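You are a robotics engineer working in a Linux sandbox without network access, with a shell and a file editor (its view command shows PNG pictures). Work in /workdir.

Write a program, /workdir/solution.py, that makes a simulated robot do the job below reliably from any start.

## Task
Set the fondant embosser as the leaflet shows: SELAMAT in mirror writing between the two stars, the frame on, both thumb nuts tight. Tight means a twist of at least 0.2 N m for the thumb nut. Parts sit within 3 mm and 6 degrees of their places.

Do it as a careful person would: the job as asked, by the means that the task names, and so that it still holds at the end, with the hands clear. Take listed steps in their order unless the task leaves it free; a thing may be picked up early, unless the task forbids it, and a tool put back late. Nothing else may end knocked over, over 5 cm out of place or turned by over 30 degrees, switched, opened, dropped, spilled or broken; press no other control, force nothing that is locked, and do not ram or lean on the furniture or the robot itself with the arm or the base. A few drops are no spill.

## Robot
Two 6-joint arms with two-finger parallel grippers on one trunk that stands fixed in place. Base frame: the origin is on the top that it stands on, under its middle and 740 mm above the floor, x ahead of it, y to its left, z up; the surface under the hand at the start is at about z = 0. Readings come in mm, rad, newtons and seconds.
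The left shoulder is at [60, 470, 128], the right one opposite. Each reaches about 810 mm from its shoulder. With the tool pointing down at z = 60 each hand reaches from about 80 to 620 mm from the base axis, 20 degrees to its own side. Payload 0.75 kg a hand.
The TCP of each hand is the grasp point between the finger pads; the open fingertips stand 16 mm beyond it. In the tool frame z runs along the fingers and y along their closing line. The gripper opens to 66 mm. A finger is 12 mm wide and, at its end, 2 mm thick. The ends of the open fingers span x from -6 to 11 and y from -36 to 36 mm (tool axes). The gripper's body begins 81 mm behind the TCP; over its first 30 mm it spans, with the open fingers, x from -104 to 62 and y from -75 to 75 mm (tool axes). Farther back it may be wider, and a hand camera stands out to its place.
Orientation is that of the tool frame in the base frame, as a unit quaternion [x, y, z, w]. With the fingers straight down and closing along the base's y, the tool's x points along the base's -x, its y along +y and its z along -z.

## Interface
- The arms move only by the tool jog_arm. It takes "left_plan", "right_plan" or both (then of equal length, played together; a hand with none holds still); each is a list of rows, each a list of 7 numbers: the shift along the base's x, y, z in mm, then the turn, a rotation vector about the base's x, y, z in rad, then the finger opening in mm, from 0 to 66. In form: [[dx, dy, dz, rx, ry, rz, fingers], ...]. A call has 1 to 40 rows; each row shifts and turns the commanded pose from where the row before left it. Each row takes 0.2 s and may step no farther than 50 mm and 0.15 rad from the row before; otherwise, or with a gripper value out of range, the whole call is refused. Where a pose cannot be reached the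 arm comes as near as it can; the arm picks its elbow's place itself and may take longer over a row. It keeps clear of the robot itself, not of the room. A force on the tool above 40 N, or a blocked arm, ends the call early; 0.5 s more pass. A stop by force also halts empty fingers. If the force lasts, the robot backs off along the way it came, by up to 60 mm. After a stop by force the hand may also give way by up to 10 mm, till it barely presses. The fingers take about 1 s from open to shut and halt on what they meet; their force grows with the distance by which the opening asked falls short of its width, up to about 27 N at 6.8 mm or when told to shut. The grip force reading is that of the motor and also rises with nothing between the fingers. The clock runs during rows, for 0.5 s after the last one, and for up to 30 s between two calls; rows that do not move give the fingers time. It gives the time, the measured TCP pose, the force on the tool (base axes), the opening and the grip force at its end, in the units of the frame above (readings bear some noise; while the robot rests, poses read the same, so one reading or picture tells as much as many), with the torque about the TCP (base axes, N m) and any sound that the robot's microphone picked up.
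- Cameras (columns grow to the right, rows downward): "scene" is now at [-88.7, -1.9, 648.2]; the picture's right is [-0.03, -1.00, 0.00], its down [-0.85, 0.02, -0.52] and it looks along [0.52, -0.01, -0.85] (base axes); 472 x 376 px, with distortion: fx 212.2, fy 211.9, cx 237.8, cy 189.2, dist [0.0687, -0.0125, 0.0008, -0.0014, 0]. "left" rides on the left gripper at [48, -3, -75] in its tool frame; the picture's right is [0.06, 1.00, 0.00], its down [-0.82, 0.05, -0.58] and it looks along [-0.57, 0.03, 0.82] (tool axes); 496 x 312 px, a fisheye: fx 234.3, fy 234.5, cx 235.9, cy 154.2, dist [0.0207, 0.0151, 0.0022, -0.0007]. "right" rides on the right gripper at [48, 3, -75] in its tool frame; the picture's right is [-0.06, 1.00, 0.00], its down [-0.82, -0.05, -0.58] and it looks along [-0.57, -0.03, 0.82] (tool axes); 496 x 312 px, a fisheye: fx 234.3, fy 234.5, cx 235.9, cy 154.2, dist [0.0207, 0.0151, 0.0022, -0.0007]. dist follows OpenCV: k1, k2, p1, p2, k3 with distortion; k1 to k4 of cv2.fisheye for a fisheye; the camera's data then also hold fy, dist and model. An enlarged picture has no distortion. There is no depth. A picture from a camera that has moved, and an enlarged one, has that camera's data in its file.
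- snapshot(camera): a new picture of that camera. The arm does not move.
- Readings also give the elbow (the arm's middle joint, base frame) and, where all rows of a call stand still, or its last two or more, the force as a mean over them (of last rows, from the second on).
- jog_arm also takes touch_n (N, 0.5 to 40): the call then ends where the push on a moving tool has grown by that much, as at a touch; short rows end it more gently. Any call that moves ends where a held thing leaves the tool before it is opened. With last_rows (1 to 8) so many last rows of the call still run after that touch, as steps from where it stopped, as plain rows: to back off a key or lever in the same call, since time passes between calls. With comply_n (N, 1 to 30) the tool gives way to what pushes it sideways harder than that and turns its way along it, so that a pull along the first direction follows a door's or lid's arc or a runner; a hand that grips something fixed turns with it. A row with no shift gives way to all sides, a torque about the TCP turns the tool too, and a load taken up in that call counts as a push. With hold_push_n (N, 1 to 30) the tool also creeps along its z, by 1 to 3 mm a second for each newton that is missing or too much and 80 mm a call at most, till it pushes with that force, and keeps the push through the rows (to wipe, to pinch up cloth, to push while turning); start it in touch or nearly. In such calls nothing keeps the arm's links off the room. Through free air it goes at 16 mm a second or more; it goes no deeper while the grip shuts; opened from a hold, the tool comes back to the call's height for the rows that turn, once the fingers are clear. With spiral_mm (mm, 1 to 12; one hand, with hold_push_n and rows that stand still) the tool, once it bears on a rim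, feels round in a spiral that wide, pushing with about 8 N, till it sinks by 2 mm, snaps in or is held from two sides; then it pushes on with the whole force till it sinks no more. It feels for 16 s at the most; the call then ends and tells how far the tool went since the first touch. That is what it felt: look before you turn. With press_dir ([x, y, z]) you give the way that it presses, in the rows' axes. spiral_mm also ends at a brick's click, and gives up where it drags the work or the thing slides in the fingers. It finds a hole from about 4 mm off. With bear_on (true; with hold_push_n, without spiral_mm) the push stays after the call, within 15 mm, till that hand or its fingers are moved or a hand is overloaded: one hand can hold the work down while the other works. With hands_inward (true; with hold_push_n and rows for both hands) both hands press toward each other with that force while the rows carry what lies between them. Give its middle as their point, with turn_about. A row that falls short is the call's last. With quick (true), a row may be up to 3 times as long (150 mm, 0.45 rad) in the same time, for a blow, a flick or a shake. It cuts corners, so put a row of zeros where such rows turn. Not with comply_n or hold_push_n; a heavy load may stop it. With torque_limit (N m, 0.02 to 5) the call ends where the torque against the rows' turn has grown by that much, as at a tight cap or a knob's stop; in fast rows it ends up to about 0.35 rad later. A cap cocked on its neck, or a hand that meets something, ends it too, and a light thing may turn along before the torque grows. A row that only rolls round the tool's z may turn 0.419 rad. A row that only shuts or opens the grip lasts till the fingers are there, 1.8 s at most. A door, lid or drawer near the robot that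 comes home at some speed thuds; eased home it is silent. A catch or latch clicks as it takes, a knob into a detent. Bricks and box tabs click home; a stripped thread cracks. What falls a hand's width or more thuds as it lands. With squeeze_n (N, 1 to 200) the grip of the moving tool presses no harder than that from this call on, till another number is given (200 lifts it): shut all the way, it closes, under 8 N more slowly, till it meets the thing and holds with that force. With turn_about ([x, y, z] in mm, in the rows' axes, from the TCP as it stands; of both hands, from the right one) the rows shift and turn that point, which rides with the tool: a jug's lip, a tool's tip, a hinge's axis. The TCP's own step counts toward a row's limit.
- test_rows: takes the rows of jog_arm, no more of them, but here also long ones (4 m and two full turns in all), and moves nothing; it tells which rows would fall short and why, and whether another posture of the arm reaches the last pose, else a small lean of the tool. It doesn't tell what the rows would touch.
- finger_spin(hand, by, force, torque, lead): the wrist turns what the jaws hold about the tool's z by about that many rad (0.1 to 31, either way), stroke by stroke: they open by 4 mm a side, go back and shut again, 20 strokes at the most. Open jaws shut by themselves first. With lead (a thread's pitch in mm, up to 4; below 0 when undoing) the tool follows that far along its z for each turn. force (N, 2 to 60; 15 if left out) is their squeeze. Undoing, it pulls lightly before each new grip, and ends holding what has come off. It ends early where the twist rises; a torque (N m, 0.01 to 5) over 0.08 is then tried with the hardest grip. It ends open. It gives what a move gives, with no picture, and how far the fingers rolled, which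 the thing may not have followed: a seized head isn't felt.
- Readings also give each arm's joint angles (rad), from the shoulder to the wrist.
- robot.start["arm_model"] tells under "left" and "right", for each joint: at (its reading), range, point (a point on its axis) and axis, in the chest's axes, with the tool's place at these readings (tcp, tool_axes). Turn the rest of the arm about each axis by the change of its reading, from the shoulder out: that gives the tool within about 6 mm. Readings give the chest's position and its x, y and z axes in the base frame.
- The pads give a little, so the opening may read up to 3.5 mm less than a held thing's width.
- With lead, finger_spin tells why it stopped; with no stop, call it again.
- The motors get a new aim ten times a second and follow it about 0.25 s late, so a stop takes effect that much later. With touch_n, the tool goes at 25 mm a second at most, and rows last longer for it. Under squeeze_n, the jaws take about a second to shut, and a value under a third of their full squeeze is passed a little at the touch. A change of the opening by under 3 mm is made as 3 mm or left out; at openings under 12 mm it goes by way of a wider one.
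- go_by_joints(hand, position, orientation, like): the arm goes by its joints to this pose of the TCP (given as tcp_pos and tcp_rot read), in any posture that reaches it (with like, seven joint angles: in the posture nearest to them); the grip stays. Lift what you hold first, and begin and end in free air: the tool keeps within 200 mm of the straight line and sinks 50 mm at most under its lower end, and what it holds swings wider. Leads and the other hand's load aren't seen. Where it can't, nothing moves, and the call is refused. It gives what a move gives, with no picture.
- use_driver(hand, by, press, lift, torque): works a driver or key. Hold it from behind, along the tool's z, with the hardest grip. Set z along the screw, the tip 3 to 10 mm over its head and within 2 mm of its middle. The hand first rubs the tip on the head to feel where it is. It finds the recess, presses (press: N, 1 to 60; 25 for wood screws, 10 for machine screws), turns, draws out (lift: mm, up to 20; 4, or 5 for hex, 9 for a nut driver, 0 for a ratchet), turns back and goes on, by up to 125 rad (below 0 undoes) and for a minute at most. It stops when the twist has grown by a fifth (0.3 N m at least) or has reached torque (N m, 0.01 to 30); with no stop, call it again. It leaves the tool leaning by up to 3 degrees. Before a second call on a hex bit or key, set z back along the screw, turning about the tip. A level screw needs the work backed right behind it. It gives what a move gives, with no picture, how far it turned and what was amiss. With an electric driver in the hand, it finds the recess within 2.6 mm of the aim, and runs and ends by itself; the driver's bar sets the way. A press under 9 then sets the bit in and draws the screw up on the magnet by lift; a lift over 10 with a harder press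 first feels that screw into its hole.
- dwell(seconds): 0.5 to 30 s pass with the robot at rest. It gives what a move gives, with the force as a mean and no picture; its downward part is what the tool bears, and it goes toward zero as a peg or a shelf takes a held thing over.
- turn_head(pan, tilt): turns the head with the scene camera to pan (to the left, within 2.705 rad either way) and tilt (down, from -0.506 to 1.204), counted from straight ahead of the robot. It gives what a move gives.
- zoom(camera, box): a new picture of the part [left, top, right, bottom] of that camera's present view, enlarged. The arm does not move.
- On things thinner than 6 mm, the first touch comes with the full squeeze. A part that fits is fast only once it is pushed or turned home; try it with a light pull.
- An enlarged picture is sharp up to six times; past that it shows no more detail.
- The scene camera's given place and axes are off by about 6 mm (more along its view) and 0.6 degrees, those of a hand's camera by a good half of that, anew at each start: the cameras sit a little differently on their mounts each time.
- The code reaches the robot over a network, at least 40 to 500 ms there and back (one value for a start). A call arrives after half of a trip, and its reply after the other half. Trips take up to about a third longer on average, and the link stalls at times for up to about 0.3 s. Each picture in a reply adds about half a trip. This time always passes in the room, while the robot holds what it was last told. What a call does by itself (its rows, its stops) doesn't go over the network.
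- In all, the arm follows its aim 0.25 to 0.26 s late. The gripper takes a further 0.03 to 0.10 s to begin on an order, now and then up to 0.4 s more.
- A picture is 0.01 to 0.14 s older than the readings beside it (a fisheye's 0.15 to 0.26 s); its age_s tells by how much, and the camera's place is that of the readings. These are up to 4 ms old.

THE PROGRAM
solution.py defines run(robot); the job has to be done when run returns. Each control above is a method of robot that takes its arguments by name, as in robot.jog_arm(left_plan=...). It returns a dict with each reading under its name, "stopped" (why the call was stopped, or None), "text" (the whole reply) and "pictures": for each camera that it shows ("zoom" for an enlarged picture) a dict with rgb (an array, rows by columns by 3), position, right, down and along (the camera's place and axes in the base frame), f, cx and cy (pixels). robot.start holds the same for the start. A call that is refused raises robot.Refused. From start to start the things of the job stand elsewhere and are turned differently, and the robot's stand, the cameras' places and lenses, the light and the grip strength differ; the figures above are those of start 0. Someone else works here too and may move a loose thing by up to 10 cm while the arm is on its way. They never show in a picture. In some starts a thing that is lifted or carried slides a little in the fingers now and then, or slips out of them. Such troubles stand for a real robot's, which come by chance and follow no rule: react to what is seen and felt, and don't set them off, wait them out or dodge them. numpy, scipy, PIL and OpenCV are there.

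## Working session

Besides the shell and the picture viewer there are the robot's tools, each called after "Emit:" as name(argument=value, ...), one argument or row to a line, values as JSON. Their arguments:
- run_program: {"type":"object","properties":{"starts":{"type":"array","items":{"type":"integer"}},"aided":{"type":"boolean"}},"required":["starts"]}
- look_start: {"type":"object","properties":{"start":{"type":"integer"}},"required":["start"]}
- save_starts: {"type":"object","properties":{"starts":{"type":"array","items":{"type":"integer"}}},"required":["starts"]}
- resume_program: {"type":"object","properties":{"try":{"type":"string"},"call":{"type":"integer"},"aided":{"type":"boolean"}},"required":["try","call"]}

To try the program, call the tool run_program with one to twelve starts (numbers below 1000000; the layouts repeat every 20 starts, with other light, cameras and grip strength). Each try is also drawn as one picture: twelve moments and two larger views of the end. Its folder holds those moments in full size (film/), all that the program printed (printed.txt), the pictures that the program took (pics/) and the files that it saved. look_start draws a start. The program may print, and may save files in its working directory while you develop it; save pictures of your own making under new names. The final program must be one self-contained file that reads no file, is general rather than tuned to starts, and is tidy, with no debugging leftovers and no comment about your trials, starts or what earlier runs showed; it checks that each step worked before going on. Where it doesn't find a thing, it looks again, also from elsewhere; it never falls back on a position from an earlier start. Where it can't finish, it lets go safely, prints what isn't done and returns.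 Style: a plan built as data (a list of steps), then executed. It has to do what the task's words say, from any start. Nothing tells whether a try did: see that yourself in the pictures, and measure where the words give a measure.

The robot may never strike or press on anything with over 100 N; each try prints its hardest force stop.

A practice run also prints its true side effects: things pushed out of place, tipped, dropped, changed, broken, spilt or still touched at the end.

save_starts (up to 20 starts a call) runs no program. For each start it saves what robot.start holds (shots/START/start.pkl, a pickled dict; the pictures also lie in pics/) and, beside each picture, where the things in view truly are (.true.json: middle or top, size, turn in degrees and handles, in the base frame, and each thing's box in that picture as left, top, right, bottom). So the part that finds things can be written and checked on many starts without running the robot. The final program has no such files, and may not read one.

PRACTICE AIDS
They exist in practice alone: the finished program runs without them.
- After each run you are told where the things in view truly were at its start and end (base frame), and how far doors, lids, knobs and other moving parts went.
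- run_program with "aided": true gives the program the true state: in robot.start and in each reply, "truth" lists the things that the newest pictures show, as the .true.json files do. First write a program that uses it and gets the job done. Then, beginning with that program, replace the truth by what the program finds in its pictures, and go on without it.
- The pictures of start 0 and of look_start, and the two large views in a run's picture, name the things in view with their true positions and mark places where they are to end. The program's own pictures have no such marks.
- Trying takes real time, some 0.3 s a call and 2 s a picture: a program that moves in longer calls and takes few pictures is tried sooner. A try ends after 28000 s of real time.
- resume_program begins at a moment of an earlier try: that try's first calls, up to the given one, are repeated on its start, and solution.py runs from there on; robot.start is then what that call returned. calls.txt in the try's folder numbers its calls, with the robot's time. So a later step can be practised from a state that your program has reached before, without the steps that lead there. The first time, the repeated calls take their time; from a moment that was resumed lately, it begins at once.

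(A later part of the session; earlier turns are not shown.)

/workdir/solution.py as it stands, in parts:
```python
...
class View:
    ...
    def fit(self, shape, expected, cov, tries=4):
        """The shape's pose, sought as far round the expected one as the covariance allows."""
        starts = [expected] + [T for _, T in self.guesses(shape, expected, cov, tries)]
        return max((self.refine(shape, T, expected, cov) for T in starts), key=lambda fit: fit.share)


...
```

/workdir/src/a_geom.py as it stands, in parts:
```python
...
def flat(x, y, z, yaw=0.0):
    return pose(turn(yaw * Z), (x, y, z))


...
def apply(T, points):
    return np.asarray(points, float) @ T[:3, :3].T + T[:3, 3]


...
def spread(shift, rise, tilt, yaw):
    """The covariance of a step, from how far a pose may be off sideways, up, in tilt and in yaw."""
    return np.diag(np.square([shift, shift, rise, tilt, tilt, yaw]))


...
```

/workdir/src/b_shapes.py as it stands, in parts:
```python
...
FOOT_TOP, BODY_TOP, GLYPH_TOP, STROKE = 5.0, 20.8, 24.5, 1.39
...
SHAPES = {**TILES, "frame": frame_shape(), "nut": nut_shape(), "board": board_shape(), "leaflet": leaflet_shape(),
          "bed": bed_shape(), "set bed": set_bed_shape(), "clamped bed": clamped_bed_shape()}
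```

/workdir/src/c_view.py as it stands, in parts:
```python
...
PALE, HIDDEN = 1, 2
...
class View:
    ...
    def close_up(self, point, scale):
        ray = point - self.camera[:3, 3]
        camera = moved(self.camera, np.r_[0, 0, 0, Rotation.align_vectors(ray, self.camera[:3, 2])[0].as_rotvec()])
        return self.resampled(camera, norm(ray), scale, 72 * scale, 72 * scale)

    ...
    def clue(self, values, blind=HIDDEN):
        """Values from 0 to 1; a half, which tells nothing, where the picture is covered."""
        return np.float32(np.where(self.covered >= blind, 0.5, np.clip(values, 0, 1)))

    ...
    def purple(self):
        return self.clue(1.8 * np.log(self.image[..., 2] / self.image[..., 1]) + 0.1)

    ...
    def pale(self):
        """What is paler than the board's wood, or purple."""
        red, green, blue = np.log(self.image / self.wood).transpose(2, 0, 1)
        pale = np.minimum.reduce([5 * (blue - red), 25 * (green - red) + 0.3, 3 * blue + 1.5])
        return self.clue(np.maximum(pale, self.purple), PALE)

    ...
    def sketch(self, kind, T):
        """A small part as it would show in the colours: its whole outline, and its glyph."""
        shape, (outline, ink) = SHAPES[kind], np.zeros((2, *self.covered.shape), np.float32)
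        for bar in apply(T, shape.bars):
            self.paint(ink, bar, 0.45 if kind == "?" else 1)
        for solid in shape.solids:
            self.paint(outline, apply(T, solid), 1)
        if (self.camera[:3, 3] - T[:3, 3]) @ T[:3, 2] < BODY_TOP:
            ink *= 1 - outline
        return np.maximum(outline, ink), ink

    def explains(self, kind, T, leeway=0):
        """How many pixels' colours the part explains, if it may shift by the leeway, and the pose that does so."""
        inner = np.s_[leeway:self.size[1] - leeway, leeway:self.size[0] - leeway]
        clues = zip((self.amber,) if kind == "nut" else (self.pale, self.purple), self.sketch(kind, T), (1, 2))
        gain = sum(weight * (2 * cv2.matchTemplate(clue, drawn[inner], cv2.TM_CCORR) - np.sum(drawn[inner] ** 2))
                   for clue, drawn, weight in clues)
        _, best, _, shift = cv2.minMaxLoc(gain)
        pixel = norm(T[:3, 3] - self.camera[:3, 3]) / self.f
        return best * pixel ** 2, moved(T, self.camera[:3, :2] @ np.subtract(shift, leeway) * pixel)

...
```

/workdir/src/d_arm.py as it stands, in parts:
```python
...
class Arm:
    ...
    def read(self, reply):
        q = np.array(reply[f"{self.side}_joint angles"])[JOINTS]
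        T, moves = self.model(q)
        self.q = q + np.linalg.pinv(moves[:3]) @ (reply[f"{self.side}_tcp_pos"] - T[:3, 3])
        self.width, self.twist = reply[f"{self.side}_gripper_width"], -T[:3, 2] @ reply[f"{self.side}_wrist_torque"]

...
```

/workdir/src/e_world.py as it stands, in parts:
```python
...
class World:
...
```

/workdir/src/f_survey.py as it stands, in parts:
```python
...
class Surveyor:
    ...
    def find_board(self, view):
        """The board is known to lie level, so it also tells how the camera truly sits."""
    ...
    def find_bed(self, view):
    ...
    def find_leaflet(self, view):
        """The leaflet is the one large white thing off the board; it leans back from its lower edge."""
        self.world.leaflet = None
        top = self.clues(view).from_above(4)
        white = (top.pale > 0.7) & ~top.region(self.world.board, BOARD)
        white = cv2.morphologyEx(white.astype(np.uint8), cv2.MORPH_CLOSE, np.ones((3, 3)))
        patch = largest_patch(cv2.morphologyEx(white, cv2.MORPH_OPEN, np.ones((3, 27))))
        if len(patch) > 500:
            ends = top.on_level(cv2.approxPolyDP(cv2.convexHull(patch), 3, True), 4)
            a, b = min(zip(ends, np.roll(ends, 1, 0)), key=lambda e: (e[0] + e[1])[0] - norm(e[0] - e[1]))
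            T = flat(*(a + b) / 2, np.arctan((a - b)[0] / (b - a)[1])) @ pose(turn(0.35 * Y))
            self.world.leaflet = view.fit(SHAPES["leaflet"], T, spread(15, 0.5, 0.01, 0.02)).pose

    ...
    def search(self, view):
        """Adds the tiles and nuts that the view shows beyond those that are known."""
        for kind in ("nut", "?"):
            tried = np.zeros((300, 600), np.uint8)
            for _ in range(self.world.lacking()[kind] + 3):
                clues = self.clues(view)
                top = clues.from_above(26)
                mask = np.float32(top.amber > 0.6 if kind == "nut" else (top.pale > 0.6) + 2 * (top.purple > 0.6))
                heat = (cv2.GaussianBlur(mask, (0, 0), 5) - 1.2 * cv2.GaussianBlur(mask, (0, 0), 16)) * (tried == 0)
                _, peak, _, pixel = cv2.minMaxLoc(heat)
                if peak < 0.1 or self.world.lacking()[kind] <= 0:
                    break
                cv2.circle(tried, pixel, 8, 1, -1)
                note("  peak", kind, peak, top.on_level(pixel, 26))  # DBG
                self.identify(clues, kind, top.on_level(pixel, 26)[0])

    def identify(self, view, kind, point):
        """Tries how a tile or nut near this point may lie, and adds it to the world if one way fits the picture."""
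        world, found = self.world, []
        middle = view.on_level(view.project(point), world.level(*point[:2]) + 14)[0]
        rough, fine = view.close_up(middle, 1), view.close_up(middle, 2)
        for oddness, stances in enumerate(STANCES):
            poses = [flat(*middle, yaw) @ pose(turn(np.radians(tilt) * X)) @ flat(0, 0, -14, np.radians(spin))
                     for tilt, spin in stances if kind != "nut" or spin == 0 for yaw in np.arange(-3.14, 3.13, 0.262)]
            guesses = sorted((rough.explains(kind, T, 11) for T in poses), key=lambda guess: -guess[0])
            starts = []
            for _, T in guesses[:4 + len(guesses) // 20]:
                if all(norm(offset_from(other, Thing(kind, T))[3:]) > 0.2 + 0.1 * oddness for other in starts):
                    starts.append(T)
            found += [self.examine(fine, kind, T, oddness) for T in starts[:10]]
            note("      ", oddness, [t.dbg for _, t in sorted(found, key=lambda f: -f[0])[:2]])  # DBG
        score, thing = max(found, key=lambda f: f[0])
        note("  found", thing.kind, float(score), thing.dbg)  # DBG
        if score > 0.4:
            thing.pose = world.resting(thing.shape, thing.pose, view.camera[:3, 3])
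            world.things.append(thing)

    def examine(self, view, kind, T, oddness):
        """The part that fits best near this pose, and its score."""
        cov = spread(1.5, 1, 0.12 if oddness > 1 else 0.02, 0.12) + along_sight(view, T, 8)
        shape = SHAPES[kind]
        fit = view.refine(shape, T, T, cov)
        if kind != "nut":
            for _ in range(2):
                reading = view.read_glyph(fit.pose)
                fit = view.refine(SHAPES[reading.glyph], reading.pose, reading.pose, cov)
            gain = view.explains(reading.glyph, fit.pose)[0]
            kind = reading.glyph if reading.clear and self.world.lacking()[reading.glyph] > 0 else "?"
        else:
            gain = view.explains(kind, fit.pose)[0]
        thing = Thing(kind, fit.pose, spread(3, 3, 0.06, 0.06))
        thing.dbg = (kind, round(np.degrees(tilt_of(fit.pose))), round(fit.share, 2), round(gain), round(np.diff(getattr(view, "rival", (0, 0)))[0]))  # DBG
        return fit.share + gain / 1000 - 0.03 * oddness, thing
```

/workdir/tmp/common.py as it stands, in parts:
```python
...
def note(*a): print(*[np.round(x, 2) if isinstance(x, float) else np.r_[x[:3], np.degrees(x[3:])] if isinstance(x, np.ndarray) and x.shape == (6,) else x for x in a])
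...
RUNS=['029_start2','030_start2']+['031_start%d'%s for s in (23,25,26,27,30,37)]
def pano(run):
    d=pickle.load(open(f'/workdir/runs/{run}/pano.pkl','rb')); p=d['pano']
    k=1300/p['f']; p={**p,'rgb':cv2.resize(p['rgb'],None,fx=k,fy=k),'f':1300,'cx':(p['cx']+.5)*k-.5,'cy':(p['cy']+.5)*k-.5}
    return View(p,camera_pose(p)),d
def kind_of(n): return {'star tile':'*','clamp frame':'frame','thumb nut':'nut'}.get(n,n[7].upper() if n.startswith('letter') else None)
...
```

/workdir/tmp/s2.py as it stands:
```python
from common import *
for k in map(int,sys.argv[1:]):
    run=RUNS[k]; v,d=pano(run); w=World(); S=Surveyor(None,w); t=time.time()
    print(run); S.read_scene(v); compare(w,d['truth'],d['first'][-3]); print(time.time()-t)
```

View /workdir/tmp/a.png

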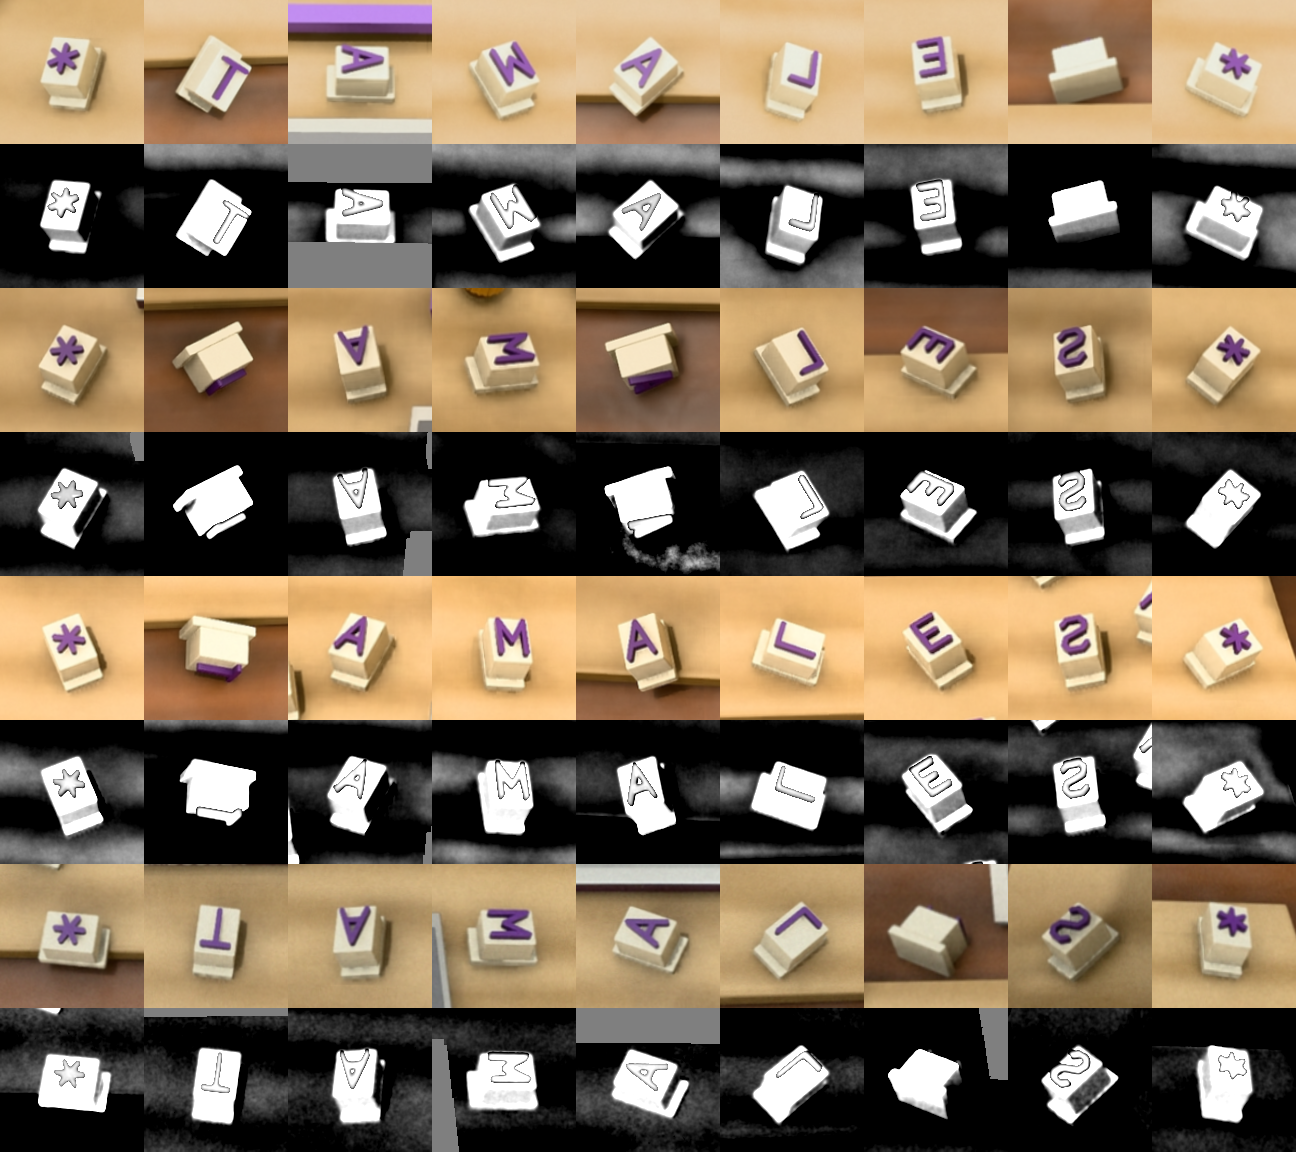

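```bash
cd /workdir && python3 - <<'E'
p='src/c_view.py'; s=open(p).read()
s=s.replace('''        """What is paler than the board's wood, or purple."""''','''        """What is purple or paler than the board's wood. A tile's shaded side may be neither."""''')
s=s.replace("self.clue(np.maximum(pale, self.purple), PALE)","self.clue(0.27 + 0.73 * np.clip(np.maximum(pale, 2 * self.purple), 0, 1), PALE)")
s=s.replace("5 * (blue - red), 25 * (green - red) + 0.3, 3 * blue + 1.5","6 * (blue - red) - 0.25, 25 * (green - red) + 0.3, 3 * blue + 2")
open(p,'w').write(s)
p='src/f_survey.py'; s=open(p).read()
s=s.replace("0.03 * oddness","0.06 * oddness")
s=s.replace('''            note("      ", oddness, [t.dbg for _, t in sorted(found, key=lambda f: -f[0])[:2]])  # DBG
''','''            dbg.append(max(found[-len(starts[:10]):], key=lambda f: f[0])[1].dbg)  # DBG
''').replace('''        world, found = self.world, []
''','''        world, found = self.world, []
        dbg = []  # DBG
''').replace("float(score), thing.dbg)","float(score), *dbg)")
s=s.replace("(top.pale > 0.6) + 2","(top.pale > 0.75) + 2").replace("(top.pale > 0.7) &","(top.pale > 0.75) &")
open(p,'w').write(s)
E
cd tmp && (python3 s2.py 2 4 6 > o1.txt & python3 s2.py 3 5 7 > o2.txt; wait); grep -hv 'peak\|^b\|^fr\|seat\|found nut' o1.txt o2.txt | sed "s/[',]//g"
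```

```text
031_start23
  found M 1.43 (M 2 0.67 757 63) (? 179 0.41 509 0) (M 5 0.69 806 72)
  found A 1.52 (A 0 0.75 772 82) (? 91 0.66 581 2) (A 0 0.75 772 82)
  found * 1.5 (* 2 0.7 801 134) (? 88 0.58 630 1) (* 3 0.7 801 133)
  found T 1.48 (L 1 0.38 647 64) (? 91 0.46 614 5) (T 32 0.66 933 45)
  found * 1.19 (* 2 0.68 512 132) (? 180 0.45 457 0) (* 4 0.61 608 130)
  found E 1.29 (E 0 0.71 581 47) (? 179 0.67 504 1) (E 7 0.67 676 50)
  found A 1.33 (A 1 0.71 620 83) (? 180 0.45 569 0) (A 1 0.7 636 85)
  found L 1.26 (L 2 0.69 574 139) (? 179 0.49 603 1) (L 3 0.69 572 143)
  found ? 1.03 (? 3 0.48 219 7) (? 88 0.65 436 2) (? 134 0.66 431 0)
  COMPARE 12 things; [T->T e=[-3.02  0.35  0.54] dyaw=-5 tilt=33-1 S->? e=[ 2.42 -1.26  0.68] dyaw=0 tilt=90-2]
55.424333572387695
031_start26
  found M 1.58 (M 1 0.66 918 41) (? 91 0.5 642 0) (M 6 0.68 982 60)
  found * 1.56 (* 1 0.74 826 123) (? 177 0.67 681 1) (* 1 0.73 835 95)
  found E 1.36 (E 1 0.68 682 36) (? 177 0.5 542 0) (E 7 0.71 758 47)
  found A 1.62 (? 3 0.5 408 2) (A 91 0.71 975 76) (A 92 0.71 975 64)
  found A 1.4 (A 2 0.71 684 73) (? 179 0.77 610 1) (A 9 0.71 738 84)
  found L 1.63 (L 1 0.71 919 108) (? 89 0.56 765 2) (L 1 0.71 919 109)
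  found * 1.3 (* 1 0.68 612 126) (? 87 0.5 509 13) (* 4 0.66 671 130)
  found ? 1.56 (? 4 0.44 489 7) (? 91 0.73 886 21) (? 92 0.74 887 6)
  found S 1.3 (S 1 0.7 591 54) (? 180 0.59 534 2) (S 6 0.69 704 78)
  COMPARE 12 things; [T->? e=[-1.09  0.27  1.17] dyaw=0 tilt=90+1]
55.3704891204834
031_start30
  found M 1.66 (M 2 0.68 980 85) (? 178 0.52 765 0) (M 6 0.67 1043 98)
  found * 1.57 (* 2 0.71 862 120) (? 179 0.47 685 2) (* 3 0.71 862 121)
  found T 1.67 (? 1 0.44 481 1) (T 93 0.69 1043 80) (T 94 0.7 1036 76)
  found E 1.39 (E 1 0.71 680 43) (? 178 0.64 596 2) (E 7 0.68 765 57)
  found A 1.34 (A 1 0.69 649 78) (? 180 0.46 569 0) (A 4 0.65 687 94)
  found * 1.52 (* 1 0.77 750 122) (? 179 0.75 667 0) (* 1 0.77 748 123)
  found S 1.46 (S 0 0.74 718 55) (? 177 0.66 639 0) (S 1 0.74 713 55)
  found L 1.69 (L 4 0.76 928 99) (? 89 0.6 766 1) (L 5 0.76 912 115)
  found A 1.48 (A 1 0.76 722 90) (? 179 0.63 642 0) (A 1 0.75 725 83)
  COMPARE 12 things; []
53.472079038619995
031_start25
  found A 1.62 (A 0 0.73 885 103) (? 90 0.52 666 1) (A 5 0.75 895 109)
  found M 1.61 (M 3 0.72 891 73) (? 87 0.59 580 2) (M 5 0.71 912 70)
  found * 1.67 (* 1 0.73 935 139) (? 88 0.56 740 2) (* 2 0.73 939 129)
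  found L 1.6 (L 1 0.68 920 94) (? 89 0.53 756 2) (L 6 0.69 952 118)
  found * 1.43 (* 3 0.71 712 130) (? 178 0.53 568 0) (* 6 0.74 780 144)
  found E 1.33 (E 1 0.67 660 59) (? 179 0.54 536 0) (E 5 0.64 722 39)
  found S 1.35 (S 1 0.71 639 99) (? 179 0.52 447 0) (S 5 0.71 683 97)
  found A 1.38 (? 3 0.49 563 16) (? 178 0.58 637 0) (A 31 0.7 794 116)
  found T 1.54 (T 1 0.73 815 136) (? 180 0.72 701 0) (T 2 0.77 812 123)
  COMPARE 12 things; []
54.43018102645874
031_start27
  found * 1.48 (* 3 0.64 838 112) (? 86 0.55 657 8) (* 5 0.67 861 117)
  found A 1.31 (A 0 0.68 634 60) (? 178 0.47 584 0) (A 6 0.67 703 72)
  found M 1.43 (M 1 0.67 751 82) (? 178 0.6 690 0) (M 1 0.69 785 86)
  found * 1.39 (? 3 0.49 371 1) (* 92 0.64 809 78) (* 93 0.64 812 62)
  found T 1.48 (? 0 0.49 655 9) (? 179 0.51 755 0) (T 30 0.7 897 96)
  found S 1.27 (S 0 0.68 589 79) (? 178 0.46 531 1) (S 6 0.67 684 88)
  found A 1.4 (A 1 0.71 687 80) (? 179 0.65 670 0) (? 172 0.71 687 0)
  found ? 1.4 (? 2 0.48 380 5) (? 91 0.71 748 18) (? 93 0.7 739 17)
  found ? 1.26 (? 2 0.64 628 7) (? 90 0.54 500 2) (L 6 0.69 666 28)
  COMPARE 12 things; [T->T e=[-3.69  1.57  0.67] dyaw=-2 tilt=29+1 L->? e=[-0.25  1.98  1.07] dyaw=0 tilt=90+1 E->? e=[2.4  0.77 0.65] dyaw=2 tilt=0+2]
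55.155208587646484
031_start37
  found M 1.81 (M 3 0.7 1114 55) (? 179 0.51 748 0) (M 5 0.71 1108 60)
  found * 1.57 (* 1 0.64 927 107) (? 179 0.44 739 2) (* 3 0.65 930 113)
  found A 1.54 (A 3 0.69 846 102) (? 87 0.55 650 14) (A 5 0.7 875 101)
  found * 1.62 (* 2 0.7 920 147) (? 89 0.52 723 22) (* 6 0.64 843 81)
  found A 1.4 (A 1 0.67 727 87) (? 179 0.55 647 0) (A 2 0.68 725 72)
  found S 1.3 (S 1 0.67 631 101) (? 90 0.5 415 1) (S 3 0.67 645 110)
  found T 1.56 (T 1 0.73 830 129) (? 180 0.76 713 0) (T 5 0.72 832 127)
  found ? 1.26 (? 3 0.4 350 0) (? 88 0.71 605 9) (? 87 0.71 605 9)
  found L 1.46 (L 1 0.69 765 139) (? 180 0.64 703 0) (L 2 0.72 755 144)
  COMPARE 12 things; [E->? e=[-1.81  1.05  1.27] dyaw=0 tilt=90-2]
54.282790660858154
```

```bash
cd /workdir/tmp && cat > s3.py <<'E'
from common import *
rows=[]
for k in (5,2,7):
    v,d=pano(RUNS[k]); w=World(); S=Surveyor(None,w); S.find_board(v); S.find_bed(v)
    off=np.r_[w.bed[:2,3]-d['first'][-3]['centre'][:2],0]; a=[];b=[]
    for t in d['first'][:9]:
        if t['tilt']>5: a.append(np.zeros((160,160,3),np.uint8)); b.append(a[-1]); continue
        g=kind_of(t['name']); T=flat(*(np.array(t['centre'])+off-12*Z),np.radians(t['yaw']+90))
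        f=v.fit(SHAPES[g],T,spread(1.5,0.3,0.003,0.02)); c=v.close_up(apply(f.pose,BODY_TOP*Z),3)
        ink=c.sketch(g,f.pose)[1]; z=np.s_[68:148,68:148]; r=lambda im:cv2.resize(im[z],(160,160),interpolation=cv2.INTER_NEAREST)
        a.append(r(c.rgb[...,::-1])); b.append(r(np.uint8(255*np.dstack([ink,c.purple,ink]))))
        print(g,round(ink.sum()/9),round(c.purple[z].sum()/9),round((ink*c.purple).sum()/9),end=' | ')
    print()
    rows+=[np.hstack(a),np.hstack(b)]
cv2.imwrite('a.png',np.vstack(rows))
E
python3 s3.py | grep '|'
```

```text
A 155 105 101 | M 180 122 117 | A 138 83 79 | E 164 96 93 | S 161 106 101 | * 131 92 90 | 
* 132 100 95 | A 165 126 118 | M 213 166 159 | A 151 98 89 | L 106 72 61 | E 172 125 115 | * 131 103 99 | 
* 125 95 89 | T 98 79 71 | A 145 111 104 | M 226 187 182 | A 155 117 110 | L 103 79 70 | S 170 129 125 | * 130 108 102 | 
```

View /workdir/tmp/a.png

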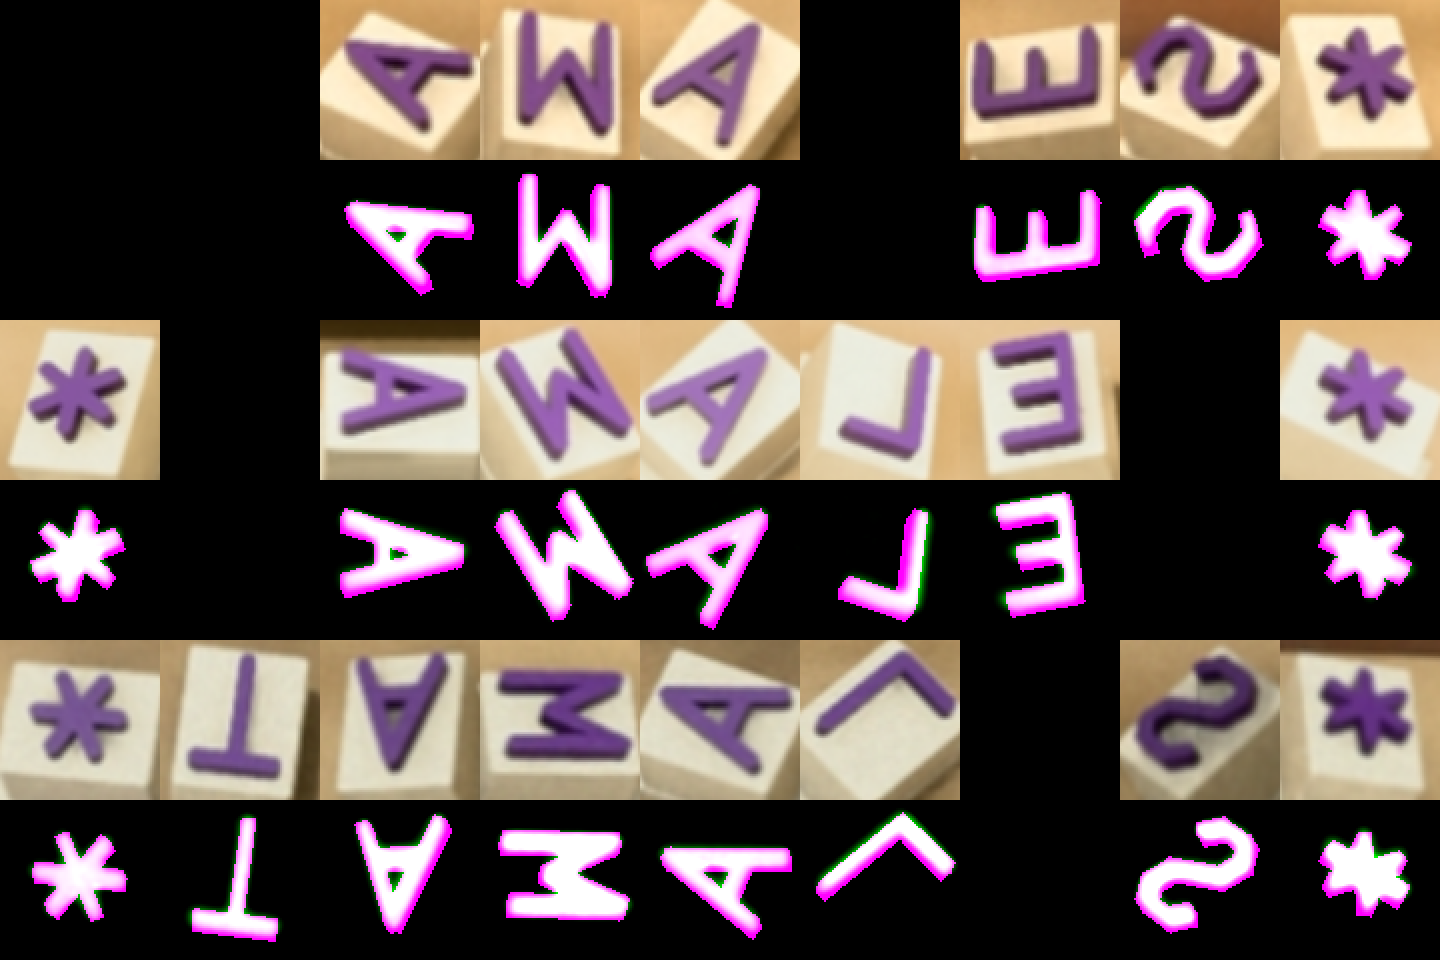

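```bash
cd /workdir && python3 - <<'E'
p='src/c_view.py'; s=open(p).read()
s=s.replace("self.clue(1.8 * np.log(self.image[..., 2] / self.image[..., 1]) + 0.1)","self.clue(np.log(self.image) @ (1.4, -3.5, 2.1) - 0.15)")
s=s.replace('0.45 if kind == "?" else 1','0.45 if kind == "?" else 0.85')
s=s.replace("np.maximum(pale, 2 * self.purple)","np.maximum(pale, 2 * self.purple - 0.4)")
s=s.replace("self.sketch(kind, T), (1, 2))","self.sketch(kind, T), (1, 2.5))")
open(p,'w').write(s)
E
cd tmp && python3 s3.py | grep '|'; (python3 s2.py 2 4 6 0 > o1.txt & python3 s2.py 3 5 7 1 > o2.txt; wait); grep -h 'COMP\|found [E?L]\|^0\|seat . False' o1.txt o2.txt | sed "s/[',]//g"
```

```text
A 132 122 100 | M 153 145 118 | A 118 110 90 | E 139 124 102 | S 137 128 101 | * 111 107 89 | 
* 112 109 89 | A 140 135 110 | M 181 180 147 | A 128 113 91 | L 90 80 60 | E 146 139 110 | * 112 110 92 | 
* 106 103 84 | T 84 82 66 | A 123 117 95 | M 192 193 161 | A 132 122 100 | L 87 83 62 | S 144 137 113 | * 110 110 89 | 
031_start23
  found E 1.42 (E 0 0.71 709 91) (? 179 0.67 493 1) (E 7 0.67 808 83)
  found L 1.34 (L 2 0.69 651 133) (? 179 0.49 595 1) (L 3 0.69 649 136)
  found ? 1.03 (? 3 0.48 240 5) (? 88 0.65 437 2) (? 134 0.66 431 0)
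  COMPARE 12 things; [T->T e=[-3.05  0.36  0.42] dyaw=-6 tilt=33-1 S->? e=[ 2.42 -1.26  0.68] dyaw=0 tilt=90-2]
031_start26
  found E 1.51 (E 3 0.69 823 107) (? 177 0.5 539 0) (E 7 0.71 905 114)
  found L 1.72 (L 1 0.71 1010 97) (? 89 0.56 769 1) (L 2 0.71 1011 95)
  found ? 1.64 (? 4 0.43 490 2) (? 91 0.73 972 21) (? 92 0.74 973 14)
  COMPARE 12 things; [T->? e=[-0.96  0.1   0.83] dyaw=0 tilt=90+1]
031_start30
  found E 1.55 (E 0 0.71 834 82) (? 178 0.64 599 1) (E 7 0.68 928 84)
  found L 1.8 (L 4 0.76 1038 90) (? 89 0.6 765 1) (L 5 0.76 1021 110)
  COMPARE 12 things; []
029_start2
  COMPARE 12 things; []
031_start25
  found L 1.67 (L 1 0.66 1011 83) (? 89 0.53 755 1) (L 6 0.69 1039 112)
  found E 1.48 (E 1 0.67 806 102) (? 180 0.55 538 0) (E 6 0.63 899 30)
  COMPARE 12 things; []
031_start27
  found E 1.49 (E 3 0.67 823 55) (? 90 0.54 502 2) (E 5 0.7 832 49)
  found ? 1.54 (? 2 0.48 395 6) (? 91 0.71 886 13) (? 93 0.7 884 11)
  COMPARE 12 things; [L->? e=[-0.3   1.97  1.2 ] dyaw=0 tilt=90+1]
031_start37
  found ? 1.26 (? 3 0.45 370 2) (? 88 0.71 613 8) (? 87 0.71 613 6)
  found L 1.52 (L 0 0.7 822 85) (? 180 0.64 697 0) (L 2 0.72 814 135)
  COMPARE 12 things; [E->? e=[-1.75  1.08  1.2 ] dyaw=0 tilt=90-2]
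030_start2
  seat T False 0.54 [ 0.46 -0.39  0.23  0.06 -0.01  0.17]
  found ? 0.78 (? 1 0.31 465 2) (? 89 0.25 234 0) (? 35 0.47 354 20)
  found ? 0.61 (? 0 0.26 353 1) (? 90 0.09 312 9) (? 41 0.36 283 20)
  COMPARE 12 things; [T->A e=[ -0.47 -24.37   0.39] dyaw=0 tilt=0+0 L->E e=[ -0.1  -24.33   0.22] dyaw=-1 tilt=0+0 frame->A e=[ -1.     2.58 -20.78] dyaw=-0 tilt=0+0]
```

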